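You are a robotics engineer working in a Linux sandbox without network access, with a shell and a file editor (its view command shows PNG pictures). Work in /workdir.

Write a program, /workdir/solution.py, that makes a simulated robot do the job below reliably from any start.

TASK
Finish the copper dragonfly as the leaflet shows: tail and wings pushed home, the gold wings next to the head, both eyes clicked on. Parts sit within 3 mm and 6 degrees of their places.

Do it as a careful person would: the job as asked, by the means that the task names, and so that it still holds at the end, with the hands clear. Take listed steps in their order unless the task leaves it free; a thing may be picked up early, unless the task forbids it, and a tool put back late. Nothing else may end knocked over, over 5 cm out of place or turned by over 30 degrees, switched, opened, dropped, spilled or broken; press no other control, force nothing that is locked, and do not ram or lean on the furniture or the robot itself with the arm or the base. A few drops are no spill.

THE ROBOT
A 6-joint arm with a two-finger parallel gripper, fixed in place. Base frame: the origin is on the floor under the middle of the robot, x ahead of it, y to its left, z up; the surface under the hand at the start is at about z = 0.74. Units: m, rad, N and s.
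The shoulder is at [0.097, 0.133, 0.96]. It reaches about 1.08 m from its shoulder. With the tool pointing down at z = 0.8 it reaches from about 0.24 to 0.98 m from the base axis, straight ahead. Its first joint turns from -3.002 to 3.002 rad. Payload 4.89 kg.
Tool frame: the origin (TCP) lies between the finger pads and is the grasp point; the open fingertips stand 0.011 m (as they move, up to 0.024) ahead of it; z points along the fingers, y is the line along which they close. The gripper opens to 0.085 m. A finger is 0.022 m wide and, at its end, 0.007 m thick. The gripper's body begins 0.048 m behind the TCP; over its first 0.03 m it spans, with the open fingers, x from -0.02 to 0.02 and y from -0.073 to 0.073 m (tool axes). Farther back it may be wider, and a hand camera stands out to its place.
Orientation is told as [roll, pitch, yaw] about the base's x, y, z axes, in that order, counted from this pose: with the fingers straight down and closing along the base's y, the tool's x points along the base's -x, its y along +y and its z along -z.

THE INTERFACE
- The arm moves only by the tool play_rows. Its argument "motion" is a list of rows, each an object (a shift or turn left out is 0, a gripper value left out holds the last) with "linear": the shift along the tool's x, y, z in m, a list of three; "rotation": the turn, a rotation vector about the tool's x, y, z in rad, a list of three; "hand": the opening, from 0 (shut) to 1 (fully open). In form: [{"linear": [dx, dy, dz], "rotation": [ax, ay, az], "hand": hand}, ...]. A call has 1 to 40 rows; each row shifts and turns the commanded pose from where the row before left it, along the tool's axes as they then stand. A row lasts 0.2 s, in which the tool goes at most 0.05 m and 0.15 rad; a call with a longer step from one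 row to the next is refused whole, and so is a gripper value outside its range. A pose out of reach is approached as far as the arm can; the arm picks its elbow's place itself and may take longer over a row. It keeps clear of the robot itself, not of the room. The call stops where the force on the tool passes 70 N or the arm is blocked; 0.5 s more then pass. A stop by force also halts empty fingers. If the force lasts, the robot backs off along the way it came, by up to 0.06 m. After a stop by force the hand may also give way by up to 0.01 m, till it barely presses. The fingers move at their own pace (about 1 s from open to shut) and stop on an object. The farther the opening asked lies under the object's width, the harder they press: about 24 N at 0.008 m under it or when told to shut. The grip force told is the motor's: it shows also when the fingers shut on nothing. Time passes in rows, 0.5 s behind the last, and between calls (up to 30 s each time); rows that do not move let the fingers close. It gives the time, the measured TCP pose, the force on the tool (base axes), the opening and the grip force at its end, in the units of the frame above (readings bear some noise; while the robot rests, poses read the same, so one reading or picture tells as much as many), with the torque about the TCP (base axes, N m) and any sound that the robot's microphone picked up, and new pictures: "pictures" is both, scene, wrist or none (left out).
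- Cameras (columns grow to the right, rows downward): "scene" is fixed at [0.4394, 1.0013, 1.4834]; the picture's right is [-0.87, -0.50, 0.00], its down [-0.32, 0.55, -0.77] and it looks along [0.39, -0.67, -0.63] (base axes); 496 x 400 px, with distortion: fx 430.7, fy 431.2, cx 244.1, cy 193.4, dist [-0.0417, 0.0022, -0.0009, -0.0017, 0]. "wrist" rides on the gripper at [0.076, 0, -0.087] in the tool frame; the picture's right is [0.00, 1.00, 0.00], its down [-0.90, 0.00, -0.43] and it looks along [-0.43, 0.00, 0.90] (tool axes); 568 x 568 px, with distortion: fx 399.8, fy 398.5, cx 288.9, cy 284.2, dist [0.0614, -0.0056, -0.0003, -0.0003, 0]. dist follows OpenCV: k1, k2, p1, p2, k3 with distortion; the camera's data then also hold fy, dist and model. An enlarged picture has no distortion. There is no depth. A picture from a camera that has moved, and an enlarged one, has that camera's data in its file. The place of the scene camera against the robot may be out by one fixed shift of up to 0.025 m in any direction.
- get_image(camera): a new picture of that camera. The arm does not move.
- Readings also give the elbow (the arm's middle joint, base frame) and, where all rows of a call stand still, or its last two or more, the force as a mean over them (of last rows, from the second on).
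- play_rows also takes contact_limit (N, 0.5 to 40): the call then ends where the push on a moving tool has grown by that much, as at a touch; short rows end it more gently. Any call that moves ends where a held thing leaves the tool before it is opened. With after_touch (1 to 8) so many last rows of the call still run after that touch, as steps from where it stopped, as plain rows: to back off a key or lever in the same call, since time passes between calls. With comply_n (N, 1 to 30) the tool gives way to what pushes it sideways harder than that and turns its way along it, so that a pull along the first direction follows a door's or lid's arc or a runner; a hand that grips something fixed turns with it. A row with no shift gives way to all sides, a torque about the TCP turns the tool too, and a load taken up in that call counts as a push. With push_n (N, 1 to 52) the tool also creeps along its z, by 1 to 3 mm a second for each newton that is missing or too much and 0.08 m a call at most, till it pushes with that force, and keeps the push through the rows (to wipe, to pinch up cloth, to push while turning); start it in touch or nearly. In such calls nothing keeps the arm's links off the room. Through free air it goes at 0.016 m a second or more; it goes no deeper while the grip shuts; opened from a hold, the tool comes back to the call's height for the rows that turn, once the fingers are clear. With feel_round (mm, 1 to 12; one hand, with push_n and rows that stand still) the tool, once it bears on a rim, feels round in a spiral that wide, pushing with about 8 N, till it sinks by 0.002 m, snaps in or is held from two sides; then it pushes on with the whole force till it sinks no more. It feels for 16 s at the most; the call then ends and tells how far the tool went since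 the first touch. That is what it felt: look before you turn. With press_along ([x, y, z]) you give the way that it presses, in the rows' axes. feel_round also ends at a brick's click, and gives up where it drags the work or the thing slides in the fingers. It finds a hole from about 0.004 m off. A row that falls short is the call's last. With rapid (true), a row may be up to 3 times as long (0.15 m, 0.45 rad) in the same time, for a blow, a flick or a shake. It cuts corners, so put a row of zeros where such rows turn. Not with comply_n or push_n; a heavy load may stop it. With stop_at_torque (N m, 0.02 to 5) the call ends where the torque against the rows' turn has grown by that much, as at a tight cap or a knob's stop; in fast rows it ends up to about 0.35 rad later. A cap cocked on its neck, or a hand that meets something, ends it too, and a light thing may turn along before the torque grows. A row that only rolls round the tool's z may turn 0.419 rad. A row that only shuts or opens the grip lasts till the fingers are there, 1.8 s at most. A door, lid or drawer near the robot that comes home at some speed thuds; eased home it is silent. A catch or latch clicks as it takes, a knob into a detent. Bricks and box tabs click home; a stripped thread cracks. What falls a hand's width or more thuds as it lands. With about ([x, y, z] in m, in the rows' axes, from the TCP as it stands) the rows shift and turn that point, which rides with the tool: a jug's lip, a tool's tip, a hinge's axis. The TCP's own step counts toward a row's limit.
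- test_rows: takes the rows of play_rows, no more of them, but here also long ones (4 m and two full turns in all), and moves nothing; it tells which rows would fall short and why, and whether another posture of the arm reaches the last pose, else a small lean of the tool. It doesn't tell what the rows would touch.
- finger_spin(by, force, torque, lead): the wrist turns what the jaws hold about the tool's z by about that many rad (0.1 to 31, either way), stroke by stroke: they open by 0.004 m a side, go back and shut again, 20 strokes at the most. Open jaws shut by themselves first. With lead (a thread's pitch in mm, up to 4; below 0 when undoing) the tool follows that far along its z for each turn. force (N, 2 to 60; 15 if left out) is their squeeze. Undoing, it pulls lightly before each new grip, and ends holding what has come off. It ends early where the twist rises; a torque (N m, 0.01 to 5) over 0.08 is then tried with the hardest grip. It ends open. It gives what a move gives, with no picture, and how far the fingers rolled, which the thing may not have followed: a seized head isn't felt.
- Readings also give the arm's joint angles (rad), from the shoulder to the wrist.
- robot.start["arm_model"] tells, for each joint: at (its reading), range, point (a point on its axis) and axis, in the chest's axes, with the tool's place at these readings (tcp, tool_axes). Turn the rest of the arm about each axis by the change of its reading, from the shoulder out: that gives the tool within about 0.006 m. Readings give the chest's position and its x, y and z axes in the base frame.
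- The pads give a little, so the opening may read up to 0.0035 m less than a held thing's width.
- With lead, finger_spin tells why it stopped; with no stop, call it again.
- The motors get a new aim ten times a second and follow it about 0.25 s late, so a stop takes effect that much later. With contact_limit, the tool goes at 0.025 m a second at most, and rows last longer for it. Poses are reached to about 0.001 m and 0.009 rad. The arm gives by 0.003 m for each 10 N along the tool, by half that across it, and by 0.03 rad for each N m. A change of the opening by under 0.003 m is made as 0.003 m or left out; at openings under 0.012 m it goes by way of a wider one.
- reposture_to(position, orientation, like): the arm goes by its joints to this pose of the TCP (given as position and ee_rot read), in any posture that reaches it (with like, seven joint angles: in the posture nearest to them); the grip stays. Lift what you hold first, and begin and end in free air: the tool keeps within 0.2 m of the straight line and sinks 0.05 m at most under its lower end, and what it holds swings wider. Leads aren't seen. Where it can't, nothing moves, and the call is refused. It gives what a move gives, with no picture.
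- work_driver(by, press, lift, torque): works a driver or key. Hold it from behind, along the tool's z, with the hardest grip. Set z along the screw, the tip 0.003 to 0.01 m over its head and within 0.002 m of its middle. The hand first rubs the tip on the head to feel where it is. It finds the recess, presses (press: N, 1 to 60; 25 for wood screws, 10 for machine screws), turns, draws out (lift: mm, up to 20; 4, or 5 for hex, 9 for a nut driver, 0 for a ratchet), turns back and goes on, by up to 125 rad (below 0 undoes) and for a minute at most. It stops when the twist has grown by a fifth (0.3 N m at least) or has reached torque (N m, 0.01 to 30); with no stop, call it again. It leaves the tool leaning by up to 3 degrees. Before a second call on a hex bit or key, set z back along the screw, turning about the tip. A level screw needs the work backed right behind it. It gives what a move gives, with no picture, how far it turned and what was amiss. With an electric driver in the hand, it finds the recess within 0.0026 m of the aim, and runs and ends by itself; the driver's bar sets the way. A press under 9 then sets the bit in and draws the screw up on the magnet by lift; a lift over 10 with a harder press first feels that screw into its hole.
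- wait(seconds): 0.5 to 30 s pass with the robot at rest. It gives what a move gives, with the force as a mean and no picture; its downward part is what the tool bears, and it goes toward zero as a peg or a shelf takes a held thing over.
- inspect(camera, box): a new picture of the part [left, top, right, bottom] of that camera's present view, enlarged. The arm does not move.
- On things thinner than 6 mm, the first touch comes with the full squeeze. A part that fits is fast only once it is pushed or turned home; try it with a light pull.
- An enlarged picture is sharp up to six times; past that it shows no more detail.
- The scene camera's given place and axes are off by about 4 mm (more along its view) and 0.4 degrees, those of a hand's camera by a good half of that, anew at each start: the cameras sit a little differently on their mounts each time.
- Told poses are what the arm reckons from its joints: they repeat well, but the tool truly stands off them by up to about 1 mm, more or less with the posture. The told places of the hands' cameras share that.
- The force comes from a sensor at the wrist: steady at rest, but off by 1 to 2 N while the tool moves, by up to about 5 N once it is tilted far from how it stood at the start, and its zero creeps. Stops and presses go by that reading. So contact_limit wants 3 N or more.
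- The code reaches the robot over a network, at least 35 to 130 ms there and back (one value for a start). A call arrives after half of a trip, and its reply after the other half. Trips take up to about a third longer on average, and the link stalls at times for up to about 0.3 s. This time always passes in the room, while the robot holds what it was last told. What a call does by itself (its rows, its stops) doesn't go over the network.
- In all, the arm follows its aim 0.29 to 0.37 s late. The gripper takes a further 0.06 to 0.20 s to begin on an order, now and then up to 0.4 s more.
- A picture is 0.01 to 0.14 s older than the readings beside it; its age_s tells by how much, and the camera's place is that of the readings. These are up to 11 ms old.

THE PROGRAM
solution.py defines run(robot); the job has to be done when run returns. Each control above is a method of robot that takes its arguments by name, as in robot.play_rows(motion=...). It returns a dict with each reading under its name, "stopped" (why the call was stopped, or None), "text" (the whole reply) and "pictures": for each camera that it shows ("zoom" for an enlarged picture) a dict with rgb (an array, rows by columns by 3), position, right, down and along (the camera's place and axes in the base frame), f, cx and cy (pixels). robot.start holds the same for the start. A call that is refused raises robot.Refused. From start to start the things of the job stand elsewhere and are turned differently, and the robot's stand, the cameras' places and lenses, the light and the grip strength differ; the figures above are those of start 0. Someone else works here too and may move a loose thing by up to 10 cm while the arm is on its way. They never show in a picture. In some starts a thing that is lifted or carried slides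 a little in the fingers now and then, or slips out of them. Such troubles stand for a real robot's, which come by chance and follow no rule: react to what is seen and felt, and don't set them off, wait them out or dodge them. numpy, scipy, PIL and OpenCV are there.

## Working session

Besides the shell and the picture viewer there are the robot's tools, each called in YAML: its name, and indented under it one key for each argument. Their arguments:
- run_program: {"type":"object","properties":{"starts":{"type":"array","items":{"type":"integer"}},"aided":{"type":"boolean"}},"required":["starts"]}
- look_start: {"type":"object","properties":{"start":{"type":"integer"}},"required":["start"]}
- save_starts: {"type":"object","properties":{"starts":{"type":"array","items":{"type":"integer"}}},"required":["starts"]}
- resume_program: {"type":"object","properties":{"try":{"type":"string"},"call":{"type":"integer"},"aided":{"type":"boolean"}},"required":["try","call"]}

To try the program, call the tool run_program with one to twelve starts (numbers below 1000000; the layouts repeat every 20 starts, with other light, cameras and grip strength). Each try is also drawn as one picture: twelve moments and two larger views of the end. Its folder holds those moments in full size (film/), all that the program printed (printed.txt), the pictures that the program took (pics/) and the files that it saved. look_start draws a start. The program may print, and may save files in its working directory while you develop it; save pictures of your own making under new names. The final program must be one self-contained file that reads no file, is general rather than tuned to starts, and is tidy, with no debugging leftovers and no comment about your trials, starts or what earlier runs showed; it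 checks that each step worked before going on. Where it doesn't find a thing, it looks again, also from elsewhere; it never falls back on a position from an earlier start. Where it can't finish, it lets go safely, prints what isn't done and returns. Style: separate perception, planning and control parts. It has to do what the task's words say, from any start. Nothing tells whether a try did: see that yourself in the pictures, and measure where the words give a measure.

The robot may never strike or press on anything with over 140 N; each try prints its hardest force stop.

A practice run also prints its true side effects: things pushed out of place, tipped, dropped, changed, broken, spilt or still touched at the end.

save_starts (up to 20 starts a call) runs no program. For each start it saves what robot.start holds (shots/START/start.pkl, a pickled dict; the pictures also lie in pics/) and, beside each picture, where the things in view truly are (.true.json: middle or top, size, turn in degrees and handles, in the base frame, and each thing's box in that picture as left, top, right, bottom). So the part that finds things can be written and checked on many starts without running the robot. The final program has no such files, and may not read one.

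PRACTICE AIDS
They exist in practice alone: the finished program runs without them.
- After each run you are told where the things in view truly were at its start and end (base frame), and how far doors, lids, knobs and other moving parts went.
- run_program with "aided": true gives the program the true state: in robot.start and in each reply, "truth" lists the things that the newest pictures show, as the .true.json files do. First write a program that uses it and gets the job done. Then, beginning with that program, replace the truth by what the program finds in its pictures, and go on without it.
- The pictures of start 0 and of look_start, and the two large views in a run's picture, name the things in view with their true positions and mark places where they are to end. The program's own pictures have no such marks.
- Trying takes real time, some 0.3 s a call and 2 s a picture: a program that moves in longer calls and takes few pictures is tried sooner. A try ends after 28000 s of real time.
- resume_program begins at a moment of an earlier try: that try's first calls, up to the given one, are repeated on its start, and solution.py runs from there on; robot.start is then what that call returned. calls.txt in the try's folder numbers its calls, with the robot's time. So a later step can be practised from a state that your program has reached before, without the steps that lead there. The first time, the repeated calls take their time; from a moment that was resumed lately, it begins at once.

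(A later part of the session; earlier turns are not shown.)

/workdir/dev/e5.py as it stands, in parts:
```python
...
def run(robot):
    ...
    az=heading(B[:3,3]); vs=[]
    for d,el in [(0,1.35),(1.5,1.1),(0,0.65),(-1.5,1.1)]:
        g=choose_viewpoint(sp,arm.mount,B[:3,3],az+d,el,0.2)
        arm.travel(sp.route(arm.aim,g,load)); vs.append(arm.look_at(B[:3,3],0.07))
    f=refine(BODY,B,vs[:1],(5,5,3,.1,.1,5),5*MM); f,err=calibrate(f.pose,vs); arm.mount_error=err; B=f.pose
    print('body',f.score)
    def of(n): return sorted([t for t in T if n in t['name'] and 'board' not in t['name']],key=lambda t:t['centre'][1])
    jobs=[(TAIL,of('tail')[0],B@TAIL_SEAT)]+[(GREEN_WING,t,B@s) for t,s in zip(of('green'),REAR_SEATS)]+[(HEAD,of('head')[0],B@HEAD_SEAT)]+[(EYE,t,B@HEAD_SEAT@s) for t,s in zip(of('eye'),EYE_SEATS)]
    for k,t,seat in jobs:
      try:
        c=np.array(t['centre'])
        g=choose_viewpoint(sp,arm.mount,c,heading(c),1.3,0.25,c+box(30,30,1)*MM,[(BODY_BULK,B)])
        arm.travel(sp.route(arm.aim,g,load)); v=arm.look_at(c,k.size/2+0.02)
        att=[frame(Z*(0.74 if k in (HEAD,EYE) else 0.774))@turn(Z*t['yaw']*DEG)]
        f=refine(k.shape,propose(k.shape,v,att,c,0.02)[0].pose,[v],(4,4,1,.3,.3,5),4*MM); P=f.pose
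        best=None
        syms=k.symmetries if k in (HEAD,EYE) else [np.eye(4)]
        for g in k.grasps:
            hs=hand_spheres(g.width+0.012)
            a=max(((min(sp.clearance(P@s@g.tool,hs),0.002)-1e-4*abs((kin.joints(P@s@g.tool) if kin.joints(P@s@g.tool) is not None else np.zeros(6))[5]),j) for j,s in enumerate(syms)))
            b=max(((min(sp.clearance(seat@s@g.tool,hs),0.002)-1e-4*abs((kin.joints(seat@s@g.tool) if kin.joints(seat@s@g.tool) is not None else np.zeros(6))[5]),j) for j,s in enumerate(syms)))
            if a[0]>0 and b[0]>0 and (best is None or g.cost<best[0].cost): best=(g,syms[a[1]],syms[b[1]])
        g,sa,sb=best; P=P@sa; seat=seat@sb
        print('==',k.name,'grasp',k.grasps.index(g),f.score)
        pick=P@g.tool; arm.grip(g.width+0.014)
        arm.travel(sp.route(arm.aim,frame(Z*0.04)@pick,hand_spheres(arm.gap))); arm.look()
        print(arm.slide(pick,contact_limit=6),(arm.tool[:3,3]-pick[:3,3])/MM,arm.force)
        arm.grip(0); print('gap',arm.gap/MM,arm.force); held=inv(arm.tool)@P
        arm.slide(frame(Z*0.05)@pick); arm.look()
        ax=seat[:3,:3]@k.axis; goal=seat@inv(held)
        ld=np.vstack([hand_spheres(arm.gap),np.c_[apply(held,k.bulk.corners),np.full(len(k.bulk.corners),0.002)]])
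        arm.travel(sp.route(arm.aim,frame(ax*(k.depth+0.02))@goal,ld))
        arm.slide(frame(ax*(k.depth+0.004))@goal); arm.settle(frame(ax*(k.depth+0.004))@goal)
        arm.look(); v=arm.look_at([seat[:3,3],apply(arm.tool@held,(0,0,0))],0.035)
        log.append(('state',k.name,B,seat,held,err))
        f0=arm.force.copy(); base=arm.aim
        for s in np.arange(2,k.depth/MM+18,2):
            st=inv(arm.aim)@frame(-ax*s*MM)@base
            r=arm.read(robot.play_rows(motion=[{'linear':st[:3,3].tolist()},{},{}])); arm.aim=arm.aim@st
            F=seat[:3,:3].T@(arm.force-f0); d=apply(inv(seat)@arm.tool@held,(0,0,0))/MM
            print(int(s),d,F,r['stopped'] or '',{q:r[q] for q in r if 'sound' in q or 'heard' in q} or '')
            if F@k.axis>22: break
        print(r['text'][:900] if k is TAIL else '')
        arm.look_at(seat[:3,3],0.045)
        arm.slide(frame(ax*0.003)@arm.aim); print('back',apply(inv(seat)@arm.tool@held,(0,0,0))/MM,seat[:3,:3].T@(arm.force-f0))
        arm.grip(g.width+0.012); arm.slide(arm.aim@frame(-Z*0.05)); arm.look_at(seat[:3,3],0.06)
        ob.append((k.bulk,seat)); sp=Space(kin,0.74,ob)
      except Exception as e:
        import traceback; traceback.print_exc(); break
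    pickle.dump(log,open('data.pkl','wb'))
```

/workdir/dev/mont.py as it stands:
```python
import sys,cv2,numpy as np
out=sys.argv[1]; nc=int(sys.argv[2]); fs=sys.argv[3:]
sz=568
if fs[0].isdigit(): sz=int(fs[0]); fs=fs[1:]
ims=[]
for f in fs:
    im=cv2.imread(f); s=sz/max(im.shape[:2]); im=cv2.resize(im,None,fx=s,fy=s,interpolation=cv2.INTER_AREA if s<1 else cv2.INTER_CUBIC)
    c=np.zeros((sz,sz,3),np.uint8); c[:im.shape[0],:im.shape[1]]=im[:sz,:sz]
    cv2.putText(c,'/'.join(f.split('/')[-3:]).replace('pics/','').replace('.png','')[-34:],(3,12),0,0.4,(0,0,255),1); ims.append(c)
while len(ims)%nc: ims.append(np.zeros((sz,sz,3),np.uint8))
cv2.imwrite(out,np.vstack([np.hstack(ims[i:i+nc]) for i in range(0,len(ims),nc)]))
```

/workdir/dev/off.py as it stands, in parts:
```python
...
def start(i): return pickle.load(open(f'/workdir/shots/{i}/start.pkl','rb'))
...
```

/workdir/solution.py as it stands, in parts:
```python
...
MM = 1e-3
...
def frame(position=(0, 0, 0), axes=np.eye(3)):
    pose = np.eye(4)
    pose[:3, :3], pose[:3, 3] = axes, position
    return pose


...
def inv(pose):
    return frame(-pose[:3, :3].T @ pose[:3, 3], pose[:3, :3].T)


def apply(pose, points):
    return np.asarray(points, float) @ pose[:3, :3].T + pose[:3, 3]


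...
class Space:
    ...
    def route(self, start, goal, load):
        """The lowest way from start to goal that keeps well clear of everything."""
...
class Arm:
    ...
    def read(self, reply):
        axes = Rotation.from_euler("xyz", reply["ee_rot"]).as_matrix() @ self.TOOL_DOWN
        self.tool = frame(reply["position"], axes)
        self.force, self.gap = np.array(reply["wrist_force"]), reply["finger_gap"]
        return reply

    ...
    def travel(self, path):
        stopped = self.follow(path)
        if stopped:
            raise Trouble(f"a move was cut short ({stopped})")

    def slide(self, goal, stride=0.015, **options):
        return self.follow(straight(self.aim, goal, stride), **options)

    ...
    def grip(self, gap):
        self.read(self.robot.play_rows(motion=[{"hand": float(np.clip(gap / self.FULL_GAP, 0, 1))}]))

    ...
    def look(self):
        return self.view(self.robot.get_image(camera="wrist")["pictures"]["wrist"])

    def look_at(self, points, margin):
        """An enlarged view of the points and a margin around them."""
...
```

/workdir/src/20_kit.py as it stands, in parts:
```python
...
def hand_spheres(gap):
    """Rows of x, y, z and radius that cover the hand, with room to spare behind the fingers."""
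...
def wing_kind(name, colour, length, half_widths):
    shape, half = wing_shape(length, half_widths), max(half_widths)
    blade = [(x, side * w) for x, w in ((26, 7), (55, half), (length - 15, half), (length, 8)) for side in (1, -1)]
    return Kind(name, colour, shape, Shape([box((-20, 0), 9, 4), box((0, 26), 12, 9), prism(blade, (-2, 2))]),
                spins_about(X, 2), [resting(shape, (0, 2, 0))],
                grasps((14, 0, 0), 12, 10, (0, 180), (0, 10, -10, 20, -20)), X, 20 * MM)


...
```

run_program:
  starts: [0]
  aided: true

```text
start 0: the program ran to its end; ended at 214 s after 155 calls; force stops 0; side effects: df head is still touched; picture: runs/010_start0/film.png
truly, at the start (base frame, m): dragonfly body middle [0.787, 0.286, 0.817], turned -178.0 degrees; narrow gold wing middle [0.734, 0.567, 0.774], turned 71.0 degrees; narrow gold wing middle [0.74, -0.013, 0.774], turned -55.0 degrees; broad green wing middle [0.812, 0.532, 0.774], turned 71.0 degrees; broad green wing middle [0.806, 0.042, 0.774], turned -55.0 degrees; jointed tail middle [0.877, 0.088, 0.774], turned -55.0 degrees; dragonfly head middle [0.874, 0.38, 0.754], turned -180.0 degrees; bead eye middle [0.684, 0.275, 0.748], turned 151.0 degrees; bead eye middle [0.651, 0.22, 0.748], turned 22.0 degrees; tail board middle [0.805, 0.038, 0.757], turned -55.0 degrees
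truly, at the end (base frame, m): dragonfly body middle [0.787, 0.287, 0.817], turned -178.0 degrees; narrow gold wing middle [0.734, 0.567, 0.774], turned 71.0 degrees; narrow gold wing middle [0.74, -0.013, 0.774], turned -55.0 degrees; broad green wing middle [0.864, 0.26, 0.903], turned -13.0 degrees; broad green wing middle [0.804, 0.045, 0.774], turned -55.0 degrees; jointed tail middle [0.791, 0.189, 0.899], turned -88.0 degrees; dragonfly head middle [0.786, 0.333, 0.887], turned -178.0 degrees; bead eye middle [0.684, 0.275, 0.748], turned 151.0 degrees; bead eye middle [0.651, 0.22, 0.748], turned 22.0 degrees; head board middle [0.81, 0.535, 0.756], turned -109.0 degrees; tail board middle [0.805, 0.038, 0.757], turned -55.0 degrees; dragonfly leaflet middle [1.082, 0.578, 0.873], turned -91.0 degrees
[-3.4 -0.6  0.2] [ 8.3 -0.8  0.7]  
32 [-3.5 -0.6  0.3] [14.4  0.1  0.6]  
34 [-4.1 -0.4  0.8] [20.6  1.8  1.6]  
36 [-4.8 -0.1  1.7] [24.5  1.9  4.6]  

back [-3.8 -0.3  0.5] [18.  -0.1  1. ]
== green wing grasp 0 0.9154929577464789
None [-0.7  0.3  0.3] [0.2 0.4 0.3]
gap 13.2 [-0.2  0.7  0.9]
2 [22.4  0.6  0.6] [-0.2 -0.2 -0.9]  
4 [20.2  0.3  0. ] [-0.5  0.3 -0.7]  
6 [18.3 -0.4  0.1] [ 1.5 -2.  -1.1]  
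8 [15.9 -0.6 -0.6] [ 0.9 -2.8 -0.9]  
10 [13.8 -0.6 -0.4] [ 0.9 -2.7 -0.7]  
12 [12.2 -0.7 -0.4] [ 0.9 -2.5 -0.4]  
14 [10.3 -0.5 -0.2] [ 0.9 -3.  -0.3]  
16 [ 8.2 -0.7 -0.3] [ 0.5 -2.8 -0.5]  
18 [ 6.2 -1.  -0.4] [ 0.8 -2.4 -0.8]  
20 [ 4.3 -0.8 -0.4] [ 1.7 -2.7 -1.6]  
22 [ 2.5 -0.7 -0.3] [ 1.5 -2.6 -2.3]  
24 [ 2.3 -0.7 -0.2] [ 5.8 -2.4 -3. ]  
26 [ 2.  -1.   0.2] [10.8 -1.5 -3.3]  
28 [ 1.6 -1.1  0.3] [14.3 -0.8 -3.1]  
30 [ 0.3 -1.3  1.1] [16.5 -2.3 -1.9]  
32 [-0.3 -1.4  1.5] [18.6 -2.8 -0.1]  
34 [-2.  -1.7  2.7] [20.5 -4.4  1.3]  
36 [-2.9 -1.8  3.4] [22.2 -4.   2.7]  

back [-2.6 -1.3  2.2] [17.5 -3.2 -0.9]
== head grasp 7 0.8639240506329114
None [-0.8 -0.2 -0.1] [0.7 1.  0.7]
gap 49.2 [0.5 0.4 0.6]
2 [ 0.2  0.2 14. ] [ 0.3  0.3 -0.2]  
4 [ 0.1  0.2 11.9] [ 0.6 -0.1  0.1]  
6 [ 0.1  0.4 10.4] [1.  1.9 2.1]  
8 [ 0.1  0.4 10.2] [2.3 2.2 4. ]  
10 [0.6 0.8 6. ] [3.3 2.7 0.8]  
12 [0.7 0.8 4.4] [2.9 2.2 1.8]  
14 [0.4 0.9 2.5] [3.2 2.6 1.3]  
16 [0.7 1.  0.9] [3.1 2.4 3.6]  
18 [0.7 1.  0.8] [2.9 2.7 6. ]  
20 [0.8 1.  0.7] [2.1 2.3 9.9]  
22 [0.8 1.  0.6] [ 1.5  2.7 13.4]  
24 [0.8 1.  0.6] [ 1.   2.2 15.4]  
26 [0.6 0.8 0.1] [-0.3  3.4 16.3]  
28 [ 0.6  0.3 -6.3] [ 1.8  1.2 16.6]  

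Traceback (most recent call last):
  File "solution.py", line 827, in run
    arm.slide(frame(ax*0.003)@arm.aim); print('back',apply(inv(seat)@arm.tool@held,(0,0,0))/MM,seat[:3,:3].T@(arm.force-f0))
    ~~~~~~~~~^^^^^^^^^^^^^^^^^^^^^^^^^
  File "solution.py", line 737, in slide
    return self.follow(straight(self.aim, goal, stride), **options)
           ~~~~~~~~~~~^^^^^^^^^^^^^^^^^^^^^^^^^^^^^^^^^^^^^^^^^^^^^
  File "solution.py", line 723, in follow
    reply = self.read(self.robot.play_rows(motion=rows[first:first + 40], **options))
                      ~~~~~~~~~~~~~~~~~~~~^^^^^^^^^^^^^^^^^^^^^^^^^^^^^^^^^^^^^^^^^^
Refused: row 1 steps farther than a row can; nothing moved
```

```bash
cd /workdir && head -48 runs/010_start0/printed.txt; ls runs/010_start0 runs/010_start0/pics | head -80 | tr '\n' ' '; tail -5 runs/010_start0/calls.txt | cut -c1-600
```

```text
body 0.9385826771653544
== tail grasp 0 0.8221476510067114
None [ 0.1  0.5 -0. ] [0.1 0.9 0.4]
gap 14.399999999999999 [0.2 1.1 0.4]
2 [21.6  0.4  0.2] [ 0.1 -0.6  0.9]  
4 [19.2  0.  -0.3] [ 0.3 -0.5  1.2]  
6 [17.3  0.  -0.3] [ 1.  -0.7 -0.7]  
8 [15.2  0.  -0.4] [ 0.3 -0.7 -1.8]  
10 [13.7  0.3 -0.7] [ 0.2 -1.9 -0.9]  
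12 [11.6  0.1 -0.5] [ 0.3 -1.3 -0.6]  
14 [ 9.1  0.1 -0.7] [ 0.5 -0.5 -1. ]  
16 [ 7.1  0.  -0.5] [ 0.2 -0.4 -1.4]  
18 [ 5.   0.1 -0.3] [-0.4 -0.7 -1.8]  
20 [ 3.2  0.  -0.5] [-0.8 -0.8 -2.3]  
22 [ 1.1  0.3 -0.4] [-0.2 -0.5 -2.5]  
24 [ 0.1  0.1 -0.2] [ 3.2 -1.1 -1.4]  
26 [ 0.1  0.1 -0.3] [ 7.5 -0.7 -1.6]  
28 [-0.   0.1 -0.3] [11.4 -1.8 -0.6]  
30 [-1.1  0.5  0.9] [13.1 -1.9  0.6]  
32 [-1.8  0.6  1.2] [15.9 -3.3  3. ]  
34 [-3.   0.5  2.6] [18.4 -2.7  4.5]  
36 [-4.3  0.3  3.5] [21.  -4.5  7. ]  
time: 58.9
position: [0.7892, 0.2218, 0.9108]
ee_rot: [-0.004, -0.286, -1.541]
wrist_force: [-3.0, -18.0, 10.8]
mean force: [-2.94, -18.09, 10.64]
wrist_torque: [-0.35, 0.17, 0.07]
finger_gap: 0.0144
grasp_force: 23.7
joint angles: [0.208, 0.778, 0.0, 1.089, 1.812, 1.854, 1.758]
elbow: [0.35, 0.0691, 1.2629]
joints allow a turn about the tool's z of: [1.222, -4.712]
chest position: [-0.0005, -0.0006, 0.96]
chest axes: [[1.0, 0.0, 0.0004], [0.0, 1.0, 0.0006], [-0.0004, -0.0006, 1.0]]
back [-2.9  0.9  1.8] [15.9 -1.9  2.9]
== green wing grasp 5 0.9119718309859155
None [0.3 0.1 0.1] [0.2 0.4 0.5]
gap 12.0 [0.5 0.6 0.8]
2 [22.4 -0.8 -0.2] [-0.1 -0.3 -0.6]  
4 [20.1 -0.3  0.5] [ 0.3 -0.6  0.2]  
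6 [18.2 -0.5  0.1] [ 0.3 -0.4 -0.2]  
8 [16.2 -0.4  0.4] [ 0.2 -0.5 -0.6]  
10 [14.1 -0.5  0. ] [ 0.4  0.1 -0.1]  
12 [11.5 -0.4  0. ] [ 0.6 -0.4 -0.1]  
14 [10.6 -0.5  0.2] [ 0.2 -0.1 -0.2]  
16 [8.1 0.  0.3] [-0.4 -0.4 -0.6]  
18 [ 6.2 -0.5  0.7] [-0.   0.4 -0.8]  
runs/010_start0: calls.txt data.pkl film film.png pics printed.txt solution.py  runs/010_start0/pics: 000_scene.json 000_scene.png 000_wrist.json 000_wrist.png 002_zoom.json 002_zoom.png 005_zoom.json 005_zoom.png 007_zoom.json 007_zoom.png 010_zoom.json 010_zoom.png 012_zoom.json 012_zoom.png 016_wrist.json 016_wrist.png 021_wrist.json 021_wrist.png 025_wrist.json 025_wrist.png 026_zoom.json 026_zoom.png 049_zoom.json 049_zoom.png 054_zoom.json 054_zoom.png 057_zoom.json 057_zoom.png 061_wrist.json 061_wrist.png 066_wrist.json 066_wrist.png 075_wrist.json 075_wrist.png 076_zoom.json 076_zoom.png 099_zoom.json 099_zoom.png 103_zoom.json 103_zoom.png 106_zoom.json 106_zoom.png 109_wrist.json 109_wrist.png 114_wrist.json 114_wrist.png 122_wrist.json 122_wrist.png 123_zoom.json 123_zoom.png 145_zoom.json 145_zoom.png 150_zoom.json 150_zoom.png 152_zoom.json 152_zoom.png 156_wrist.json 156_wrist.png 160_wrist.json 160_wrist.png 166_wrist.json 166_wrist.png 167_zoom.json 167_zoom.png 184_zoom.json 184_zoom.png 150 209.7 s play_rows
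151 211.2 s play_rows
152 212.6 s play_rows
153 214.0 s play_rows
154 214.1 s inspect
```

View /workdir/runs/010_start0/film.png

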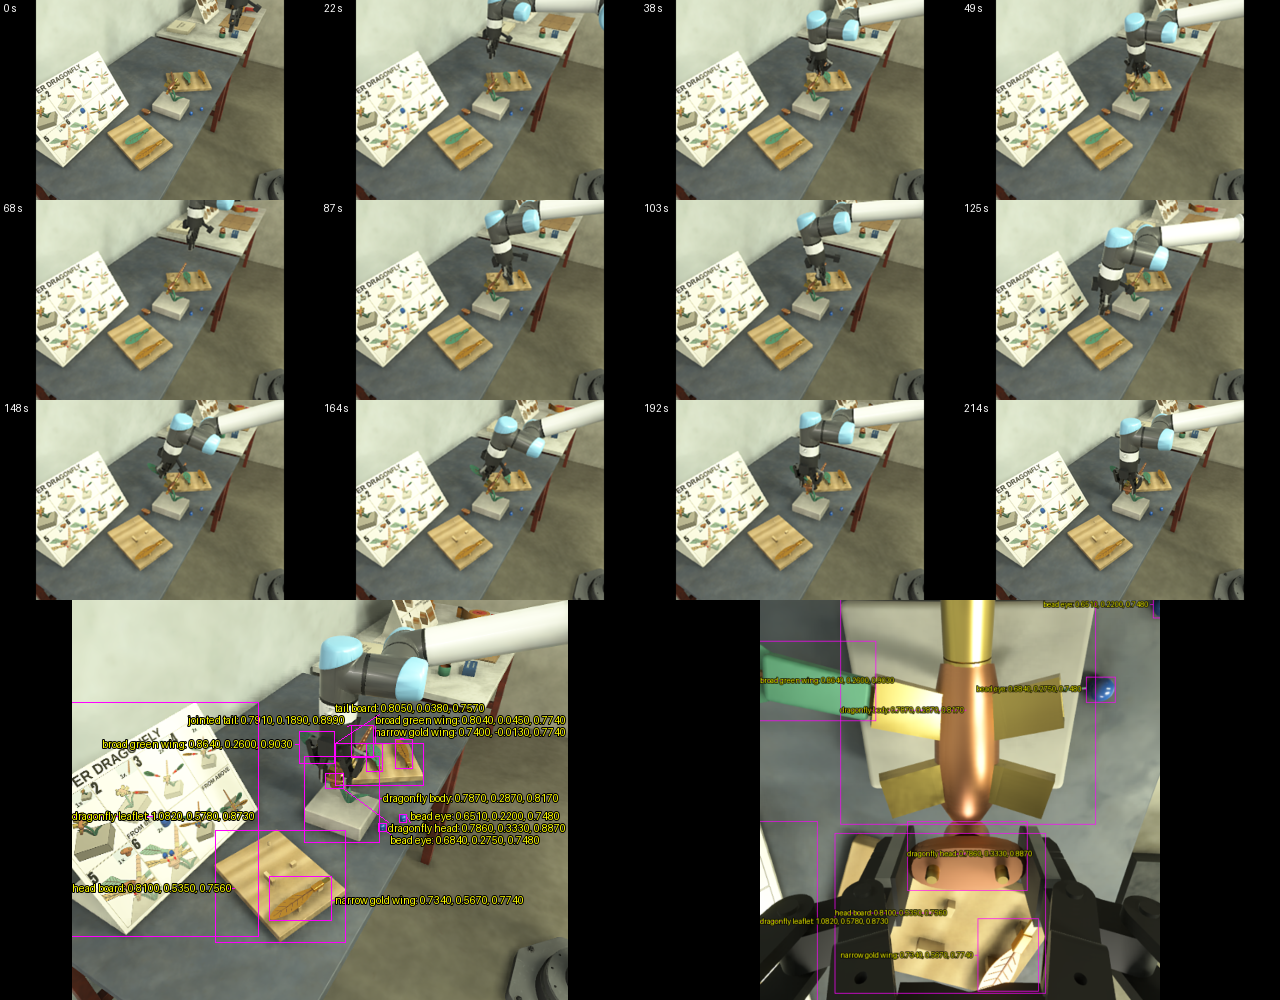

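```bash
cd /workdir && sed -n 48,58p runs/010_start0/printed.txt; cd runs/010_start0/pics && python3 /workdir/dev/mont.py /workdir/pics/a.png 6 320 016_wrist.png 021_wrist.png 025_wrist.png 026_zoom.png 049_zoom.png 054_zoom.png 061_wrist.png 066_wrist.png 075_wrist.png 076_zoom.png 099_zoom.png 103_zoom.png 109_wrist.png 114_wrist.png 122_wrist.png 123_zoom.png 145_zoom.png 150_zoom.png 156_wrist.png 160_wrist.png 166_wrist.png 167_zoom.png 184_zoom.png
```

```text
18 [ 6.2 -0.5  0.7] [-0.   0.4 -0.8]  
20 [ 3.9 -1.1  0.4] [-0.4  0.2 -0.3]  
22 [ 2.4 -0.1 -0.2] [-0.2 -0.1  0.2]  
24 [ 0.4 -0.7  0.7] [-0.  -0.4  0.3]  
26 [-1.9 -0.1  0.1] [ 0.2 -0.1 -0.2]  
28 [-3.4 -0.6  0.2] [ 2.8 -0.   0.2]  
30 [-3.4 -0.6  0.2] [ 8.3 -0.8  0.7]  
32 [-3.5 -0.6  0.3] [14.4  0.1  0.6]  
34 [-4.1 -0.4  0.8] [20.6  1.8  1.6]  
36 [-4.8 -0.1  1.7] [24.5  1.9  4.6]  
```

View /workdir/pics/a.png

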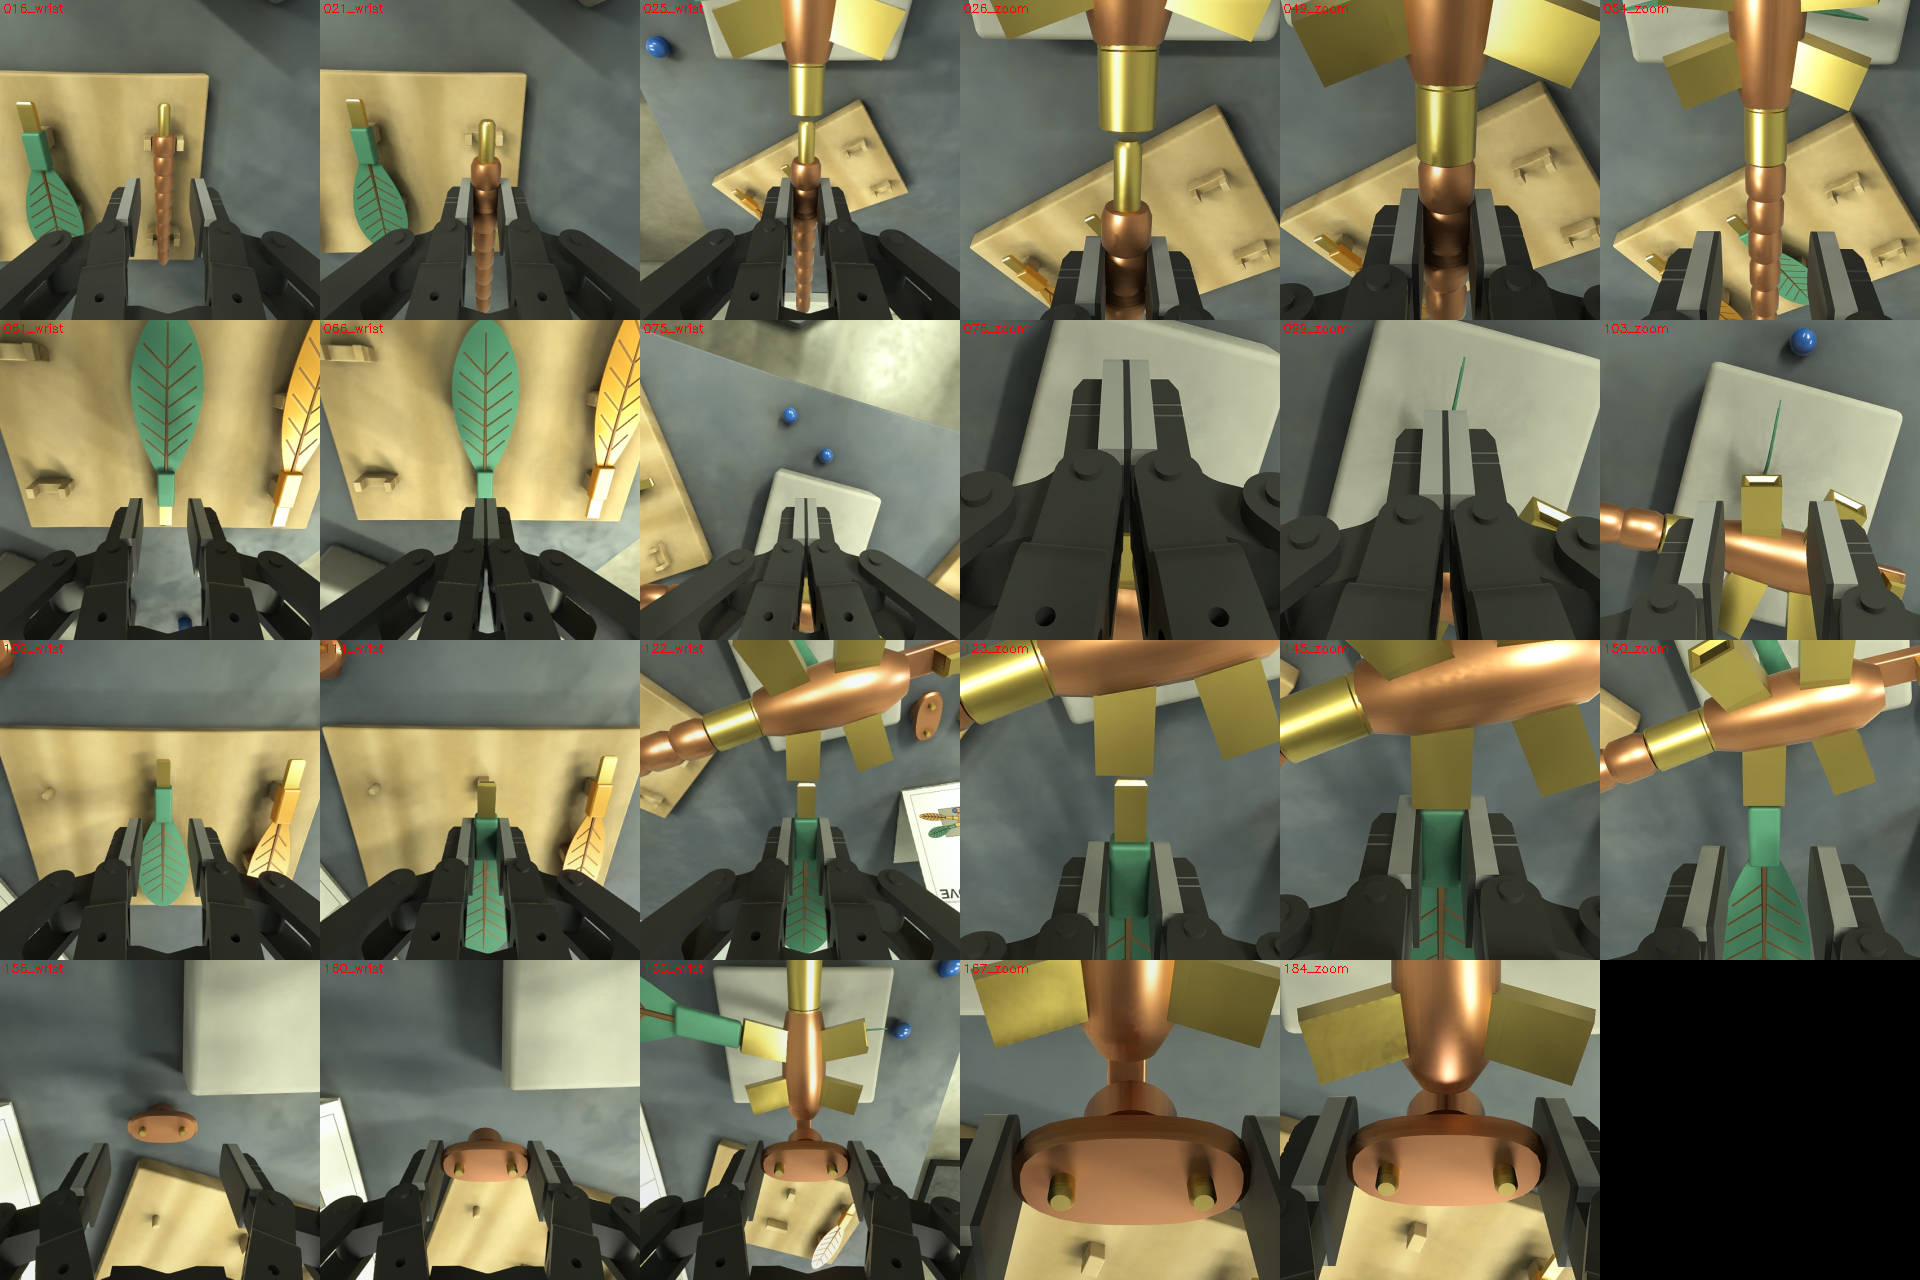

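```bash
cd /workdir && sed -n 44,58p runs/010_start0/calls.txt; cat > dev/e6.py <<'E'

np.set_printoptions(precision=1,suppress=True,linewidth=200)
def run(robot):
    print(robot.start['finger_gap'],robot.start['position'])
    robot.get_image(camera='wrist')
    r=robot.play_rows(motion=[{'hand':0}],pictures='wrist'); print(r['finger_gap'],r['grasp_force'],r['wrist_force'])
    for k in range(8):
        r=robot.play_rows(motion=[{'linear':[0,0,-0.006]}],pictures='wrist'); print(r['finger_gap'],r['grasp_force'],r['wrist_force'],r['stopped'],[k for k in r if k not in robot.start])
E
cat src/*.py dev/e6.py > solution.py
```

```text
44 64.1 s inspect
45 68.5 s play_rows
46 68.6 s inspect
47 69.7 s play_rows
48 74.5 s play_rows
49 74.6 s get_image
50 77.0 s play_rows
51 78.4 s play_rows
52 80.1 s play_rows
53 80.2 s get_image
54 87.0 s play_rows
55 88.2 s play_rows
56 89.2 s play_rows
57 90.2 s play_rows
58 91.2 s play_rows
```

resume_program:
  try: "010_start0"
  call: 50

```text
start 0: the program ran to its end; ended at 86 s after 10 calls; force stops 0; side effects: none; picture: runs/011_start0/film.png
truly, at the start (base frame, m): dragonfly body middle [0.787, 0.286, 0.817], turned -178.0 degrees; narrow gold wing middle [0.734, 0.567, 0.774], turned 71.0 degrees; narrow gold wing middle [0.74, -0.013, 0.774], turned -55.0 degrees; broad green wing middle [0.812, 0.532, 0.774], turned 71.0 degrees; broad green wing middle [0.806, 0.042, 0.774], turned -55.0 degrees; jointed tail middle [0.877, 0.088, 0.774], turned -55.0 degrees; dragonfly head middle [0.874, 0.38, 0.754], turned -180.0 degrees; bead eye middle [0.684, 0.275, 0.748], turned 151.0 degrees; bead eye middle [0.651, 0.22, 0.748], turned 22.0 degrees; tail board middle [0.805, 0.038, 0.757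], turned -55.0 degrees
truly, at the end (base frame, m): dragonfly body middle [0.787, 0.286, 0.817], turned -178.0 degrees; narrow gold wing middle [0.734, 0.567, 0.774], turned 71.0 degrees; narrow gold wing middle [0.74, -0.013, 0.774], turned -55.0 degrees; broad green wing middle [0.812, 0.532, 0.774], turned 71.0 degrees; broad green wing middle [0.805, 0.042, 0.774], turned -54.0 degrees; jointed tail middle [0.791, 0.189, 0.9], turned -88.0 degrees; dragonfly head middle [0.874, 0.38, 0.754], turned -180.0 degrees; bead eye middle [0.684, 0.275, 0.748], turned 151.0 degrees; bead eye middle [0.651, 0.22, 0.748], turned 22.0 degrees; tail board middle [0.805, 0.038, 0.757], turned -55.0 degrees
0.0261 [0.7862, 0.0707, 0.7876]
0.012 23.5 [0.4, 0.6, 1.1]
0.012 24.0 [0.3, 0.4, -0.4] None []
0.012 23.2 [-0.3, 1.3, -1.2] None []
0.012 24.3 [0.1, 0.6, -0.9] None []
0.012 23.9 [-0.2, 0.6, -0.3] None []
0.0108 1.1 [0.5, 1.1, -0.3] None []
0.0 18.5 [0.6, 0.9, -0.3] stopped in row 1: the held thing left the tool; the commanded pose is now the measured one ['stopped in row 1']
0.0 18.1 [0.1, 1.1, 0.3] None []
0.0 18.3 [0.6, 1.1, -0.4] None []
```

```bash
cd /workdir
python3 - <<'E'
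import re
s=open('/workdir/dev/e5.py').read()
a=s.index("        arm.slide(frame(Z*0.05)@pick); arm.look()")
s=s.replace("        arm.slide(frame(Z*0.05)@pick); arm.look()","""        if arm.slide(frame(Z*0.06)@pick) or arm.gap<0.003:
            print('slipped'); arm.grip(0.085); jobs.insert(n+1,jobs[n]); continue""")
s=s.replace("    for k,t,seat in jobs:","    for n,(k,t,seat) in enumerate(jobs):")
a=s.index("        f0=arm.force.copy()"); b=s.index("        arm.grip(g.width+0.012); arm.slide")
s=s[:a]+'''        f0=arm.force.copy(); base=arm.aim
        def go(s):
            new=frame(-ax*s*MM)@base; st=inv(arm.aim)@new
            r=arm.read(robot.play_rows(motion=[{'linear':st[:3,3].tolist()},{}])); arm.aim=new
            F=seat[:3,:3].T@(arm.force-f0); d=apply(inv(seat)@arm.tool@held,(0,0,0))/MM
            ex=[l for l in r['text'].split('\\n') if l.split(':')[0] not in robot.start and not l.startswith(('mean','joints'))]
            print('%d:%.1f/%.1f'%(s,d@k.axis,F@k.axis),*ex,end=' ')
            return F@k.axis
        s=k.depth/MM-4
        go(s/2)
        while go(s)<11 and s<k.depth/MM+20: s+=1
        arm.look_at(seat[:3,3],0.03); print('\\nPULL')
        for j in range(14):
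            s-=1
            if go(s)<-9: break
        arm.look_at(seat[:3,3],0.03); print('\\nPUSH')
        while go(s)<11 and s<k.depth/MM+20: s+=2
        go(s-5); print()
'''+s[b:]
s=s.replace("arm.travel(sp.route(arm.aim,frame(Z*0.04)@pick,hand_spheres(arm.gap))); arm.look()","arm.travel(sp.route(arm.aim,frame(Z*0.04)@pick,hand_spheres(arm.gap)))")
open('/workdir/dev/e5.py','w').write(s)
E
sed -i 's/grasps((14, 0, 0), 12, 10/grasps((13, 0, 0), 12, 10/' src/20_kit.py
cat src/*.py dev/e5.py > solution.py
```

```text
(no output)
```

run_program:
  starts: [0]
  aided: true

```text
start 0: the program ran to its end; ended at 316 s after 237 calls; force stops 1, the hardest at 78 N; side effects: df hind1 is still touched; df hind1 does not stay where it was left; picture: runs/012_start0/film.png
truly, at the start (base frame, m): dragonfly body middle [0.787, 0.286, 0.817], turned -178.0 degrees; narrow gold wing middle [0.734, 0.567, 0.774], turned 71.0 degrees; narrow gold wing middle [0.74, -0.013, 0.774], turned -55.0 degrees; broad green wing middle [0.812, 0.532, 0.774], turned 71.0 degrees; broad green wing middle [0.806, 0.042, 0.774], turned -55.0 degrees; jointed tail middle [0.877, 0.088, 0.774], turned -55.0 degrees; dragonfly head middle [0.874, 0.38, 0.754], turned -180.0 degrees; bead eye middle [0.684, 0.275, 0.748], turned 151.0 degrees; bead eye middle [0.651, 0.22, 0.748], turned 22.0 degrees; tail board middle [0.805, 0.038, 0.757], turned -55.0 degrees
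truly, at the end (base frame, m): dragonfly body middle [0.774, 0.298, 0.818], turned -168.0 degrees; narrow gold wing middle [0.734, 0.567, 0.774], turned 71.0 degrees; narrow gold wing middle [0.742, -0.011, 0.774], turned -55.0 degrees; broad green wing middle [0.855, 0.285, 0.903], turned -3.0 degrees; broad green wing middle [0.707, 0.243, 0.897], turned -145.0 degrees; jointed tail middle [0.796, 0.202, 0.899], turned -78.0 degrees; dragonfly head middle [0.764, 0.342, 0.889], turned -168.0 degrees; bead eye middle [0.684, 0.275, 0.748], turned 151.0 degrees; bead eye middle [0.651, 0.22, 0.748], turned 22.0 degrees; tail board middle [0.807, 0.039, 0.757], turned -55.0 degrees; head board middle [0.81, 0.535, 0.756], turned -109.0 degrees
24:-0.0/2.8 23:0.0/-0.3 22:1.0/-1.1 21:2.3/-0.9 20:3.6/-1.2 19:5.1/-1.1 18:5.1/-0.7 17:6.1/-0.6 16:7.6/-1.0 15:8.5/-0.8 14:8.5/-0.4 
PUSH
14:8.6/-0.7 16:7.7/-0.4 18:5.7/-0.5 20:3.3/-0.2 22:1.2/0.3 24:0.0/1.4 26:-0.0/5.4 28:-0.1/11.2 23:-0.1/1.2 
== green wing grasp 7 0.9059233449477352
None [ 0.1  0.3 -0.3] [-0.2  0.7  1. ]
gap 12.0 [0.3 0.7 1. ]
slipped
== green wing grasp 7 0.9323843416370107
None [-0.6 -0.1 -0. ] [-0.1  1.   1. ]
gap 12.0 [-1.6 -1.1  1. ]
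8:16.6/2.2 16:8.0/0.9 17:7.5/1.8 18:6.2/1.5 19:5.5/1.4 20:4.4/1.0 21:3.3/1.4 22:2.2/1.6 23:1.4/1.7 24:0.5/2.8 25:0.5/7.5 26:0.5/11.1 
PULL
25:0.5/8.9 24:0.6/3.5 23:0.5/0.3 22:1.1/-0.7 21:2.1/-0.9 20:3.1/-1.3 19:4.1/-0.4 18:5.5/-0.7 17:6.8/-1.0 16:8.0/-0.1 15:8.9/-1.8 14:9.0/-1.4 13:10.7/-1.6 12:11.7/-2.0 
PUSH
12:11.7/-1.2 14:10.3/0.7 16:8.5/1.3 18:6.5/1.7 20:4.2/1.4 22:2.4/1.8 24:0.4/3.3 26:0.4/9.9 28:0.3/14.4 23:0.5/-0.1 
== green wing grasp 0 0.9192982456140351
None [ 0.1  0.3 -0.1] [0.  0.  0.8]
gap 12.9 [0.5 0.1 0.5]
8:16.3/0.0 16:8.5/1.5 17:7.2/0.3 18:5.9/0.2 19:5.2/0.5 20:4.8/1.1 21:3.6/2.3 22:2.5/2.9 23:2.4/5.1 24:2.3/7.7 25:2.3/9.7 26:2.3/9.6 27:2.1/14.0 
PULL
26:2.1/10.5 25:2.1/10.0 24:2.1/6.2 23:2.1/1.4 22:2.1/1.7 21:2.6/-0.9 20:3.1/-0.8 19:4.8/-0.8 18:5.5/-0.5 17:6.3/-1.1 16:7.7/-1.1 15:8.6/-1.7 14:9.1/-1.6 13:10.6/-0.7 
PUSH
13:10.7/-0.0 15:9.4/-0.1 17:7.3/0.5 19:5.1/0.3 21:3.3/0.9 23:2.1/2.2 25:2.1/7.6 27:2.0/14.1 22:2.1/0.5 
== head grasp 7 0.8808777429467085
None [-0.   0.3 -0.1] [0.2 0.6 0.2]
gap 49.2 [-0.3  0.5  0.5]
4:11.5/-0.2 8:7.6/0.9 9:6.3/0.5 10:5.3/0.6 11:4.4/0.8 12:3.3/0.2 13:2.5/-0.6 14:2.5/-0.4 15:1.2/0.2 16:0.7/1.1 17:0.7/4.3 18:0.7/6.1 19:0.5/7.8 20:0.5/9.7 21:0.5/11.5 
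PULL
20:0.5/9.6 19:0.5/8.1 18:0.5/6.3 17:0.5/4.6 16:0.5/2.6 15:0.5/0.7 14:1.5/-0.3 13:2.5/-0.5 12:3.7/-0.8 11:4.5/-0.9 10:5.6/-0.6 9:6.4/-0.9 8:7.4/-0.9 7:8.9/-0.9 
PUSH
7:8.8/-0.7 9:6.7/-0.6 11:4.5/0.4 13:3.1/0.1 15:0.9/0.3 17:0.5/3.5 19:0.5/7.9 21:0.5/11.5 16:0.5/3.2 
== eye grasp 3 0.9565217391304348
Traceback (most recent call last):
  File "solution.py", line 808, in run
    arm.travel(sp.route(arm.aim,frame(Z*0.04)@pick,hand_spheres(arm.gap)))
    ~~~~~~~~~~^^^^^^^^^^^^^^^^^^^^^^^^^^^^^^^^^^^^^^^^^^^^^^^^^^^^^^^^^^^^
  File "solution.py", line 734, in travel
    raise Trouble(f"a move was cut short ({stopped})")
<run_path>.Trouble: a move was cut short (stopped in row 14: the force on the tool passed its limit at 78 N (the readings are from after the stop); the commanded pose is now the measured one)
```

```bash
cd /workdir && head -c 3800 runs/012_start0/printed.txt; ls runs/012_start0/pics | grep png | tr '\n' ' '
```

```text
body 0.9426315789473684
== tail grasp 0 0.8344594594594594
None [ 0.2  0.4 -0.5] [0.  0.7 0.2]
gap 14.399999999999999 [-0.5  0.3  0.1]
8:15.4/0.1 16:7.3/0.4 17:6.2/0.8 18:6.1/0.3 19:4.6/0.5 20:3.6/0.1 21:2.1/0.3 22:1.6/0.2 23:0.2/0.2 24:0.1/2.3 25:0.0/4.0 26:0.0/5.7 27:-0.0/10.0 28:-0.1/11.6 
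PULL
27:-0.0/9.7 26:-0.1/5.9 25:-0.1/5.9 24:-0.0/2.8 23:0.0/-0.3 22:1.0/-1.1 21:2.3/-0.9 20:3.6/-1.2 19:5.1/-1.1 18:5.1/-0.7 17:6.1/-0.6 16:7.6/-1.0 15:8.5/-0.8 14:8.5/-0.4 
PUSH
14:8.6/-0.7 16:7.7/-0.4 18:5.7/-0.5 20:3.3/-0.2 22:1.2/0.3 24:0.0/1.4 26:-0.0/5.4 28:-0.1/11.2 23:-0.1/1.2 
== green wing grasp 7 0.9059233449477352
None [ 0.1  0.3 -0.3] [-0.2  0.7  1. ]
gap 12.0 [0.3 0.7 1. ]
slipped
== green wing grasp 7 0.9323843416370107
None [-0.6 -0.1 -0. ] [-0.1  1.   1. ]
gap 12.0 [-1.6 -1.1  1. ]
8:16.6/2.2 16:8.0/0.9 17:7.5/1.8 18:6.2/1.5 19:5.5/1.4 20:4.4/1.0 21:3.3/1.4 22:2.2/1.6 23:1.4/1.7 24:0.5/2.8 25:0.5/7.5 26:0.5/11.1 
PULL
25:0.5/8.9 24:0.6/3.5 23:0.5/0.3 22:1.1/-0.7 21:2.1/-0.9 20:3.1/-1.3 19:4.1/-0.4 18:5.5/-0.7 17:6.8/-1.0 16:8.0/-0.1 15:8.9/-1.8 14:9.0/-1.4 13:10.7/-1.6 12:11.7/-2.0 
PUSH
12:11.7/-1.2 14:10.3/0.7 16:8.5/1.3 18:6.5/1.7 20:4.2/1.4 22:2.4/1.8 24:0.4/3.3 26:0.4/9.9 28:0.3/14.4 23:0.5/-0.1 
== green wing grasp 0 0.9192982456140351
None [ 0.1  0.3 -0.1] [0.  0.  0.8]
gap 12.9 [0.5 0.1 0.5]
8:16.3/0.0 16:8.5/1.5 17:7.2/0.3 18:5.9/0.2 19:5.2/0.5 20:4.8/1.1 21:3.6/2.3 22:2.5/2.9 23:2.4/5.1 24:2.3/7.7 25:2.3/9.7 26:2.3/9.6 27:2.1/14.0 
PULL
26:2.1/10.5 25:2.1/10.0 24:2.1/6.2 23:2.1/1.4 22:2.1/1.7 21:2.6/-0.9 20:3.1/-0.8 19:4.8/-0.8 18:5.5/-0.5 17:6.3/-1.1 16:7.7/-1.1 15:8.6/-1.7 14:9.1/-1.6 13:10.6/-0.7 
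PUSH
13:10.7/-0.0 15:9.4/-0.1 17:7.3/0.5 19:5.1/0.3 21:3.3/0.9 23:2.1/2.2 25:2.1/7.6 27:2.0/14.1 22:2.1/0.5 
== head grasp 7 0.8808777429467085
None [-0.   0.3 -0.1] [0.2 0.6 0.2]
gap 49.2 [-0.3  0.5  0.5]
4:11.5/-0.2 8:7.6/0.9 9:6.3/0.5 10:5.3/0.6 11:4.4/0.8 12:3.3/0.2 13:2.5/-0.6 14:2.5/-0.4 15:1.2/0.2 16:0.7/1.1 17:0.7/4.3 18:0.7/6.1 19:0.5/7.8 20:0.5/9.7 21:0.5/11.5 
PULL
20:0.5/9.6 19:0.5/8.1 18:0.5/6.3 17:0.5/4.6 16:0.5/2.6 15:0.5/0.7 14:1.5/-0.3 13:2.5/-0.5 12:3.7/-0.8 11:4.5/-0.9 10:5.6/-0.6 9:6.4/-0.9 8:7.4/-0.9 7:8.9/-0.9 
PUSH
7:8.8/-0.7 9:6.7/-0.6 11:4.5/0.4 13:3.1/0.1 15:0.9/0.3 17:0.5/3.5 19:0.5/7.9 21:0.5/11.5 16:0.5/3.2 
== eye grasp 3 0.9565217391304348
Traceback (most recent call last):
  File "solution.py", line 808, in run
    arm.travel(sp.route(arm.aim,frame(Z*0.04)@pick,hand_spheres(arm.gap)))
    ~~~~~~~~~~^^^^^^^^^^^^^^^^^^^^^^^^^^^^^^^^^^^^^^^^^^^^^^^^^^^^^^^^^^^^
  File "solution.py", line 734, in travel
    raise Trouble(f"a move was cut short ({stopped})")
<run_path>.Trouble: a move was cut short (stopped in row 14: the force on the tool passed its limit at 78 N (the readings are from after the stop); the commanded pose is now the measured one)
000_scene.png 000_wrist.png 002_zoom.png 005_zoom.png 007_zoom.png 010_zoom.png 012_zoom.png 023_wrist.png 024_zoom.png 042_zoom.png 060_zoom.png 074_zoom.png 077_zoom.png 088_zoom.png 100_wrist.png 101_zoom.png 116_zoom.png 133_zoom.png 148_zoom.png 150_zoom.png 159_wrist.png 160_zoom.png 176_zoom.png 192_zoom.png 205_zoom.png 208_zoom.png 221_wrist.png 222_zoom.png 239_zoom.png 255_zoom.png 268_zoom.png 270_zoom.png 
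```

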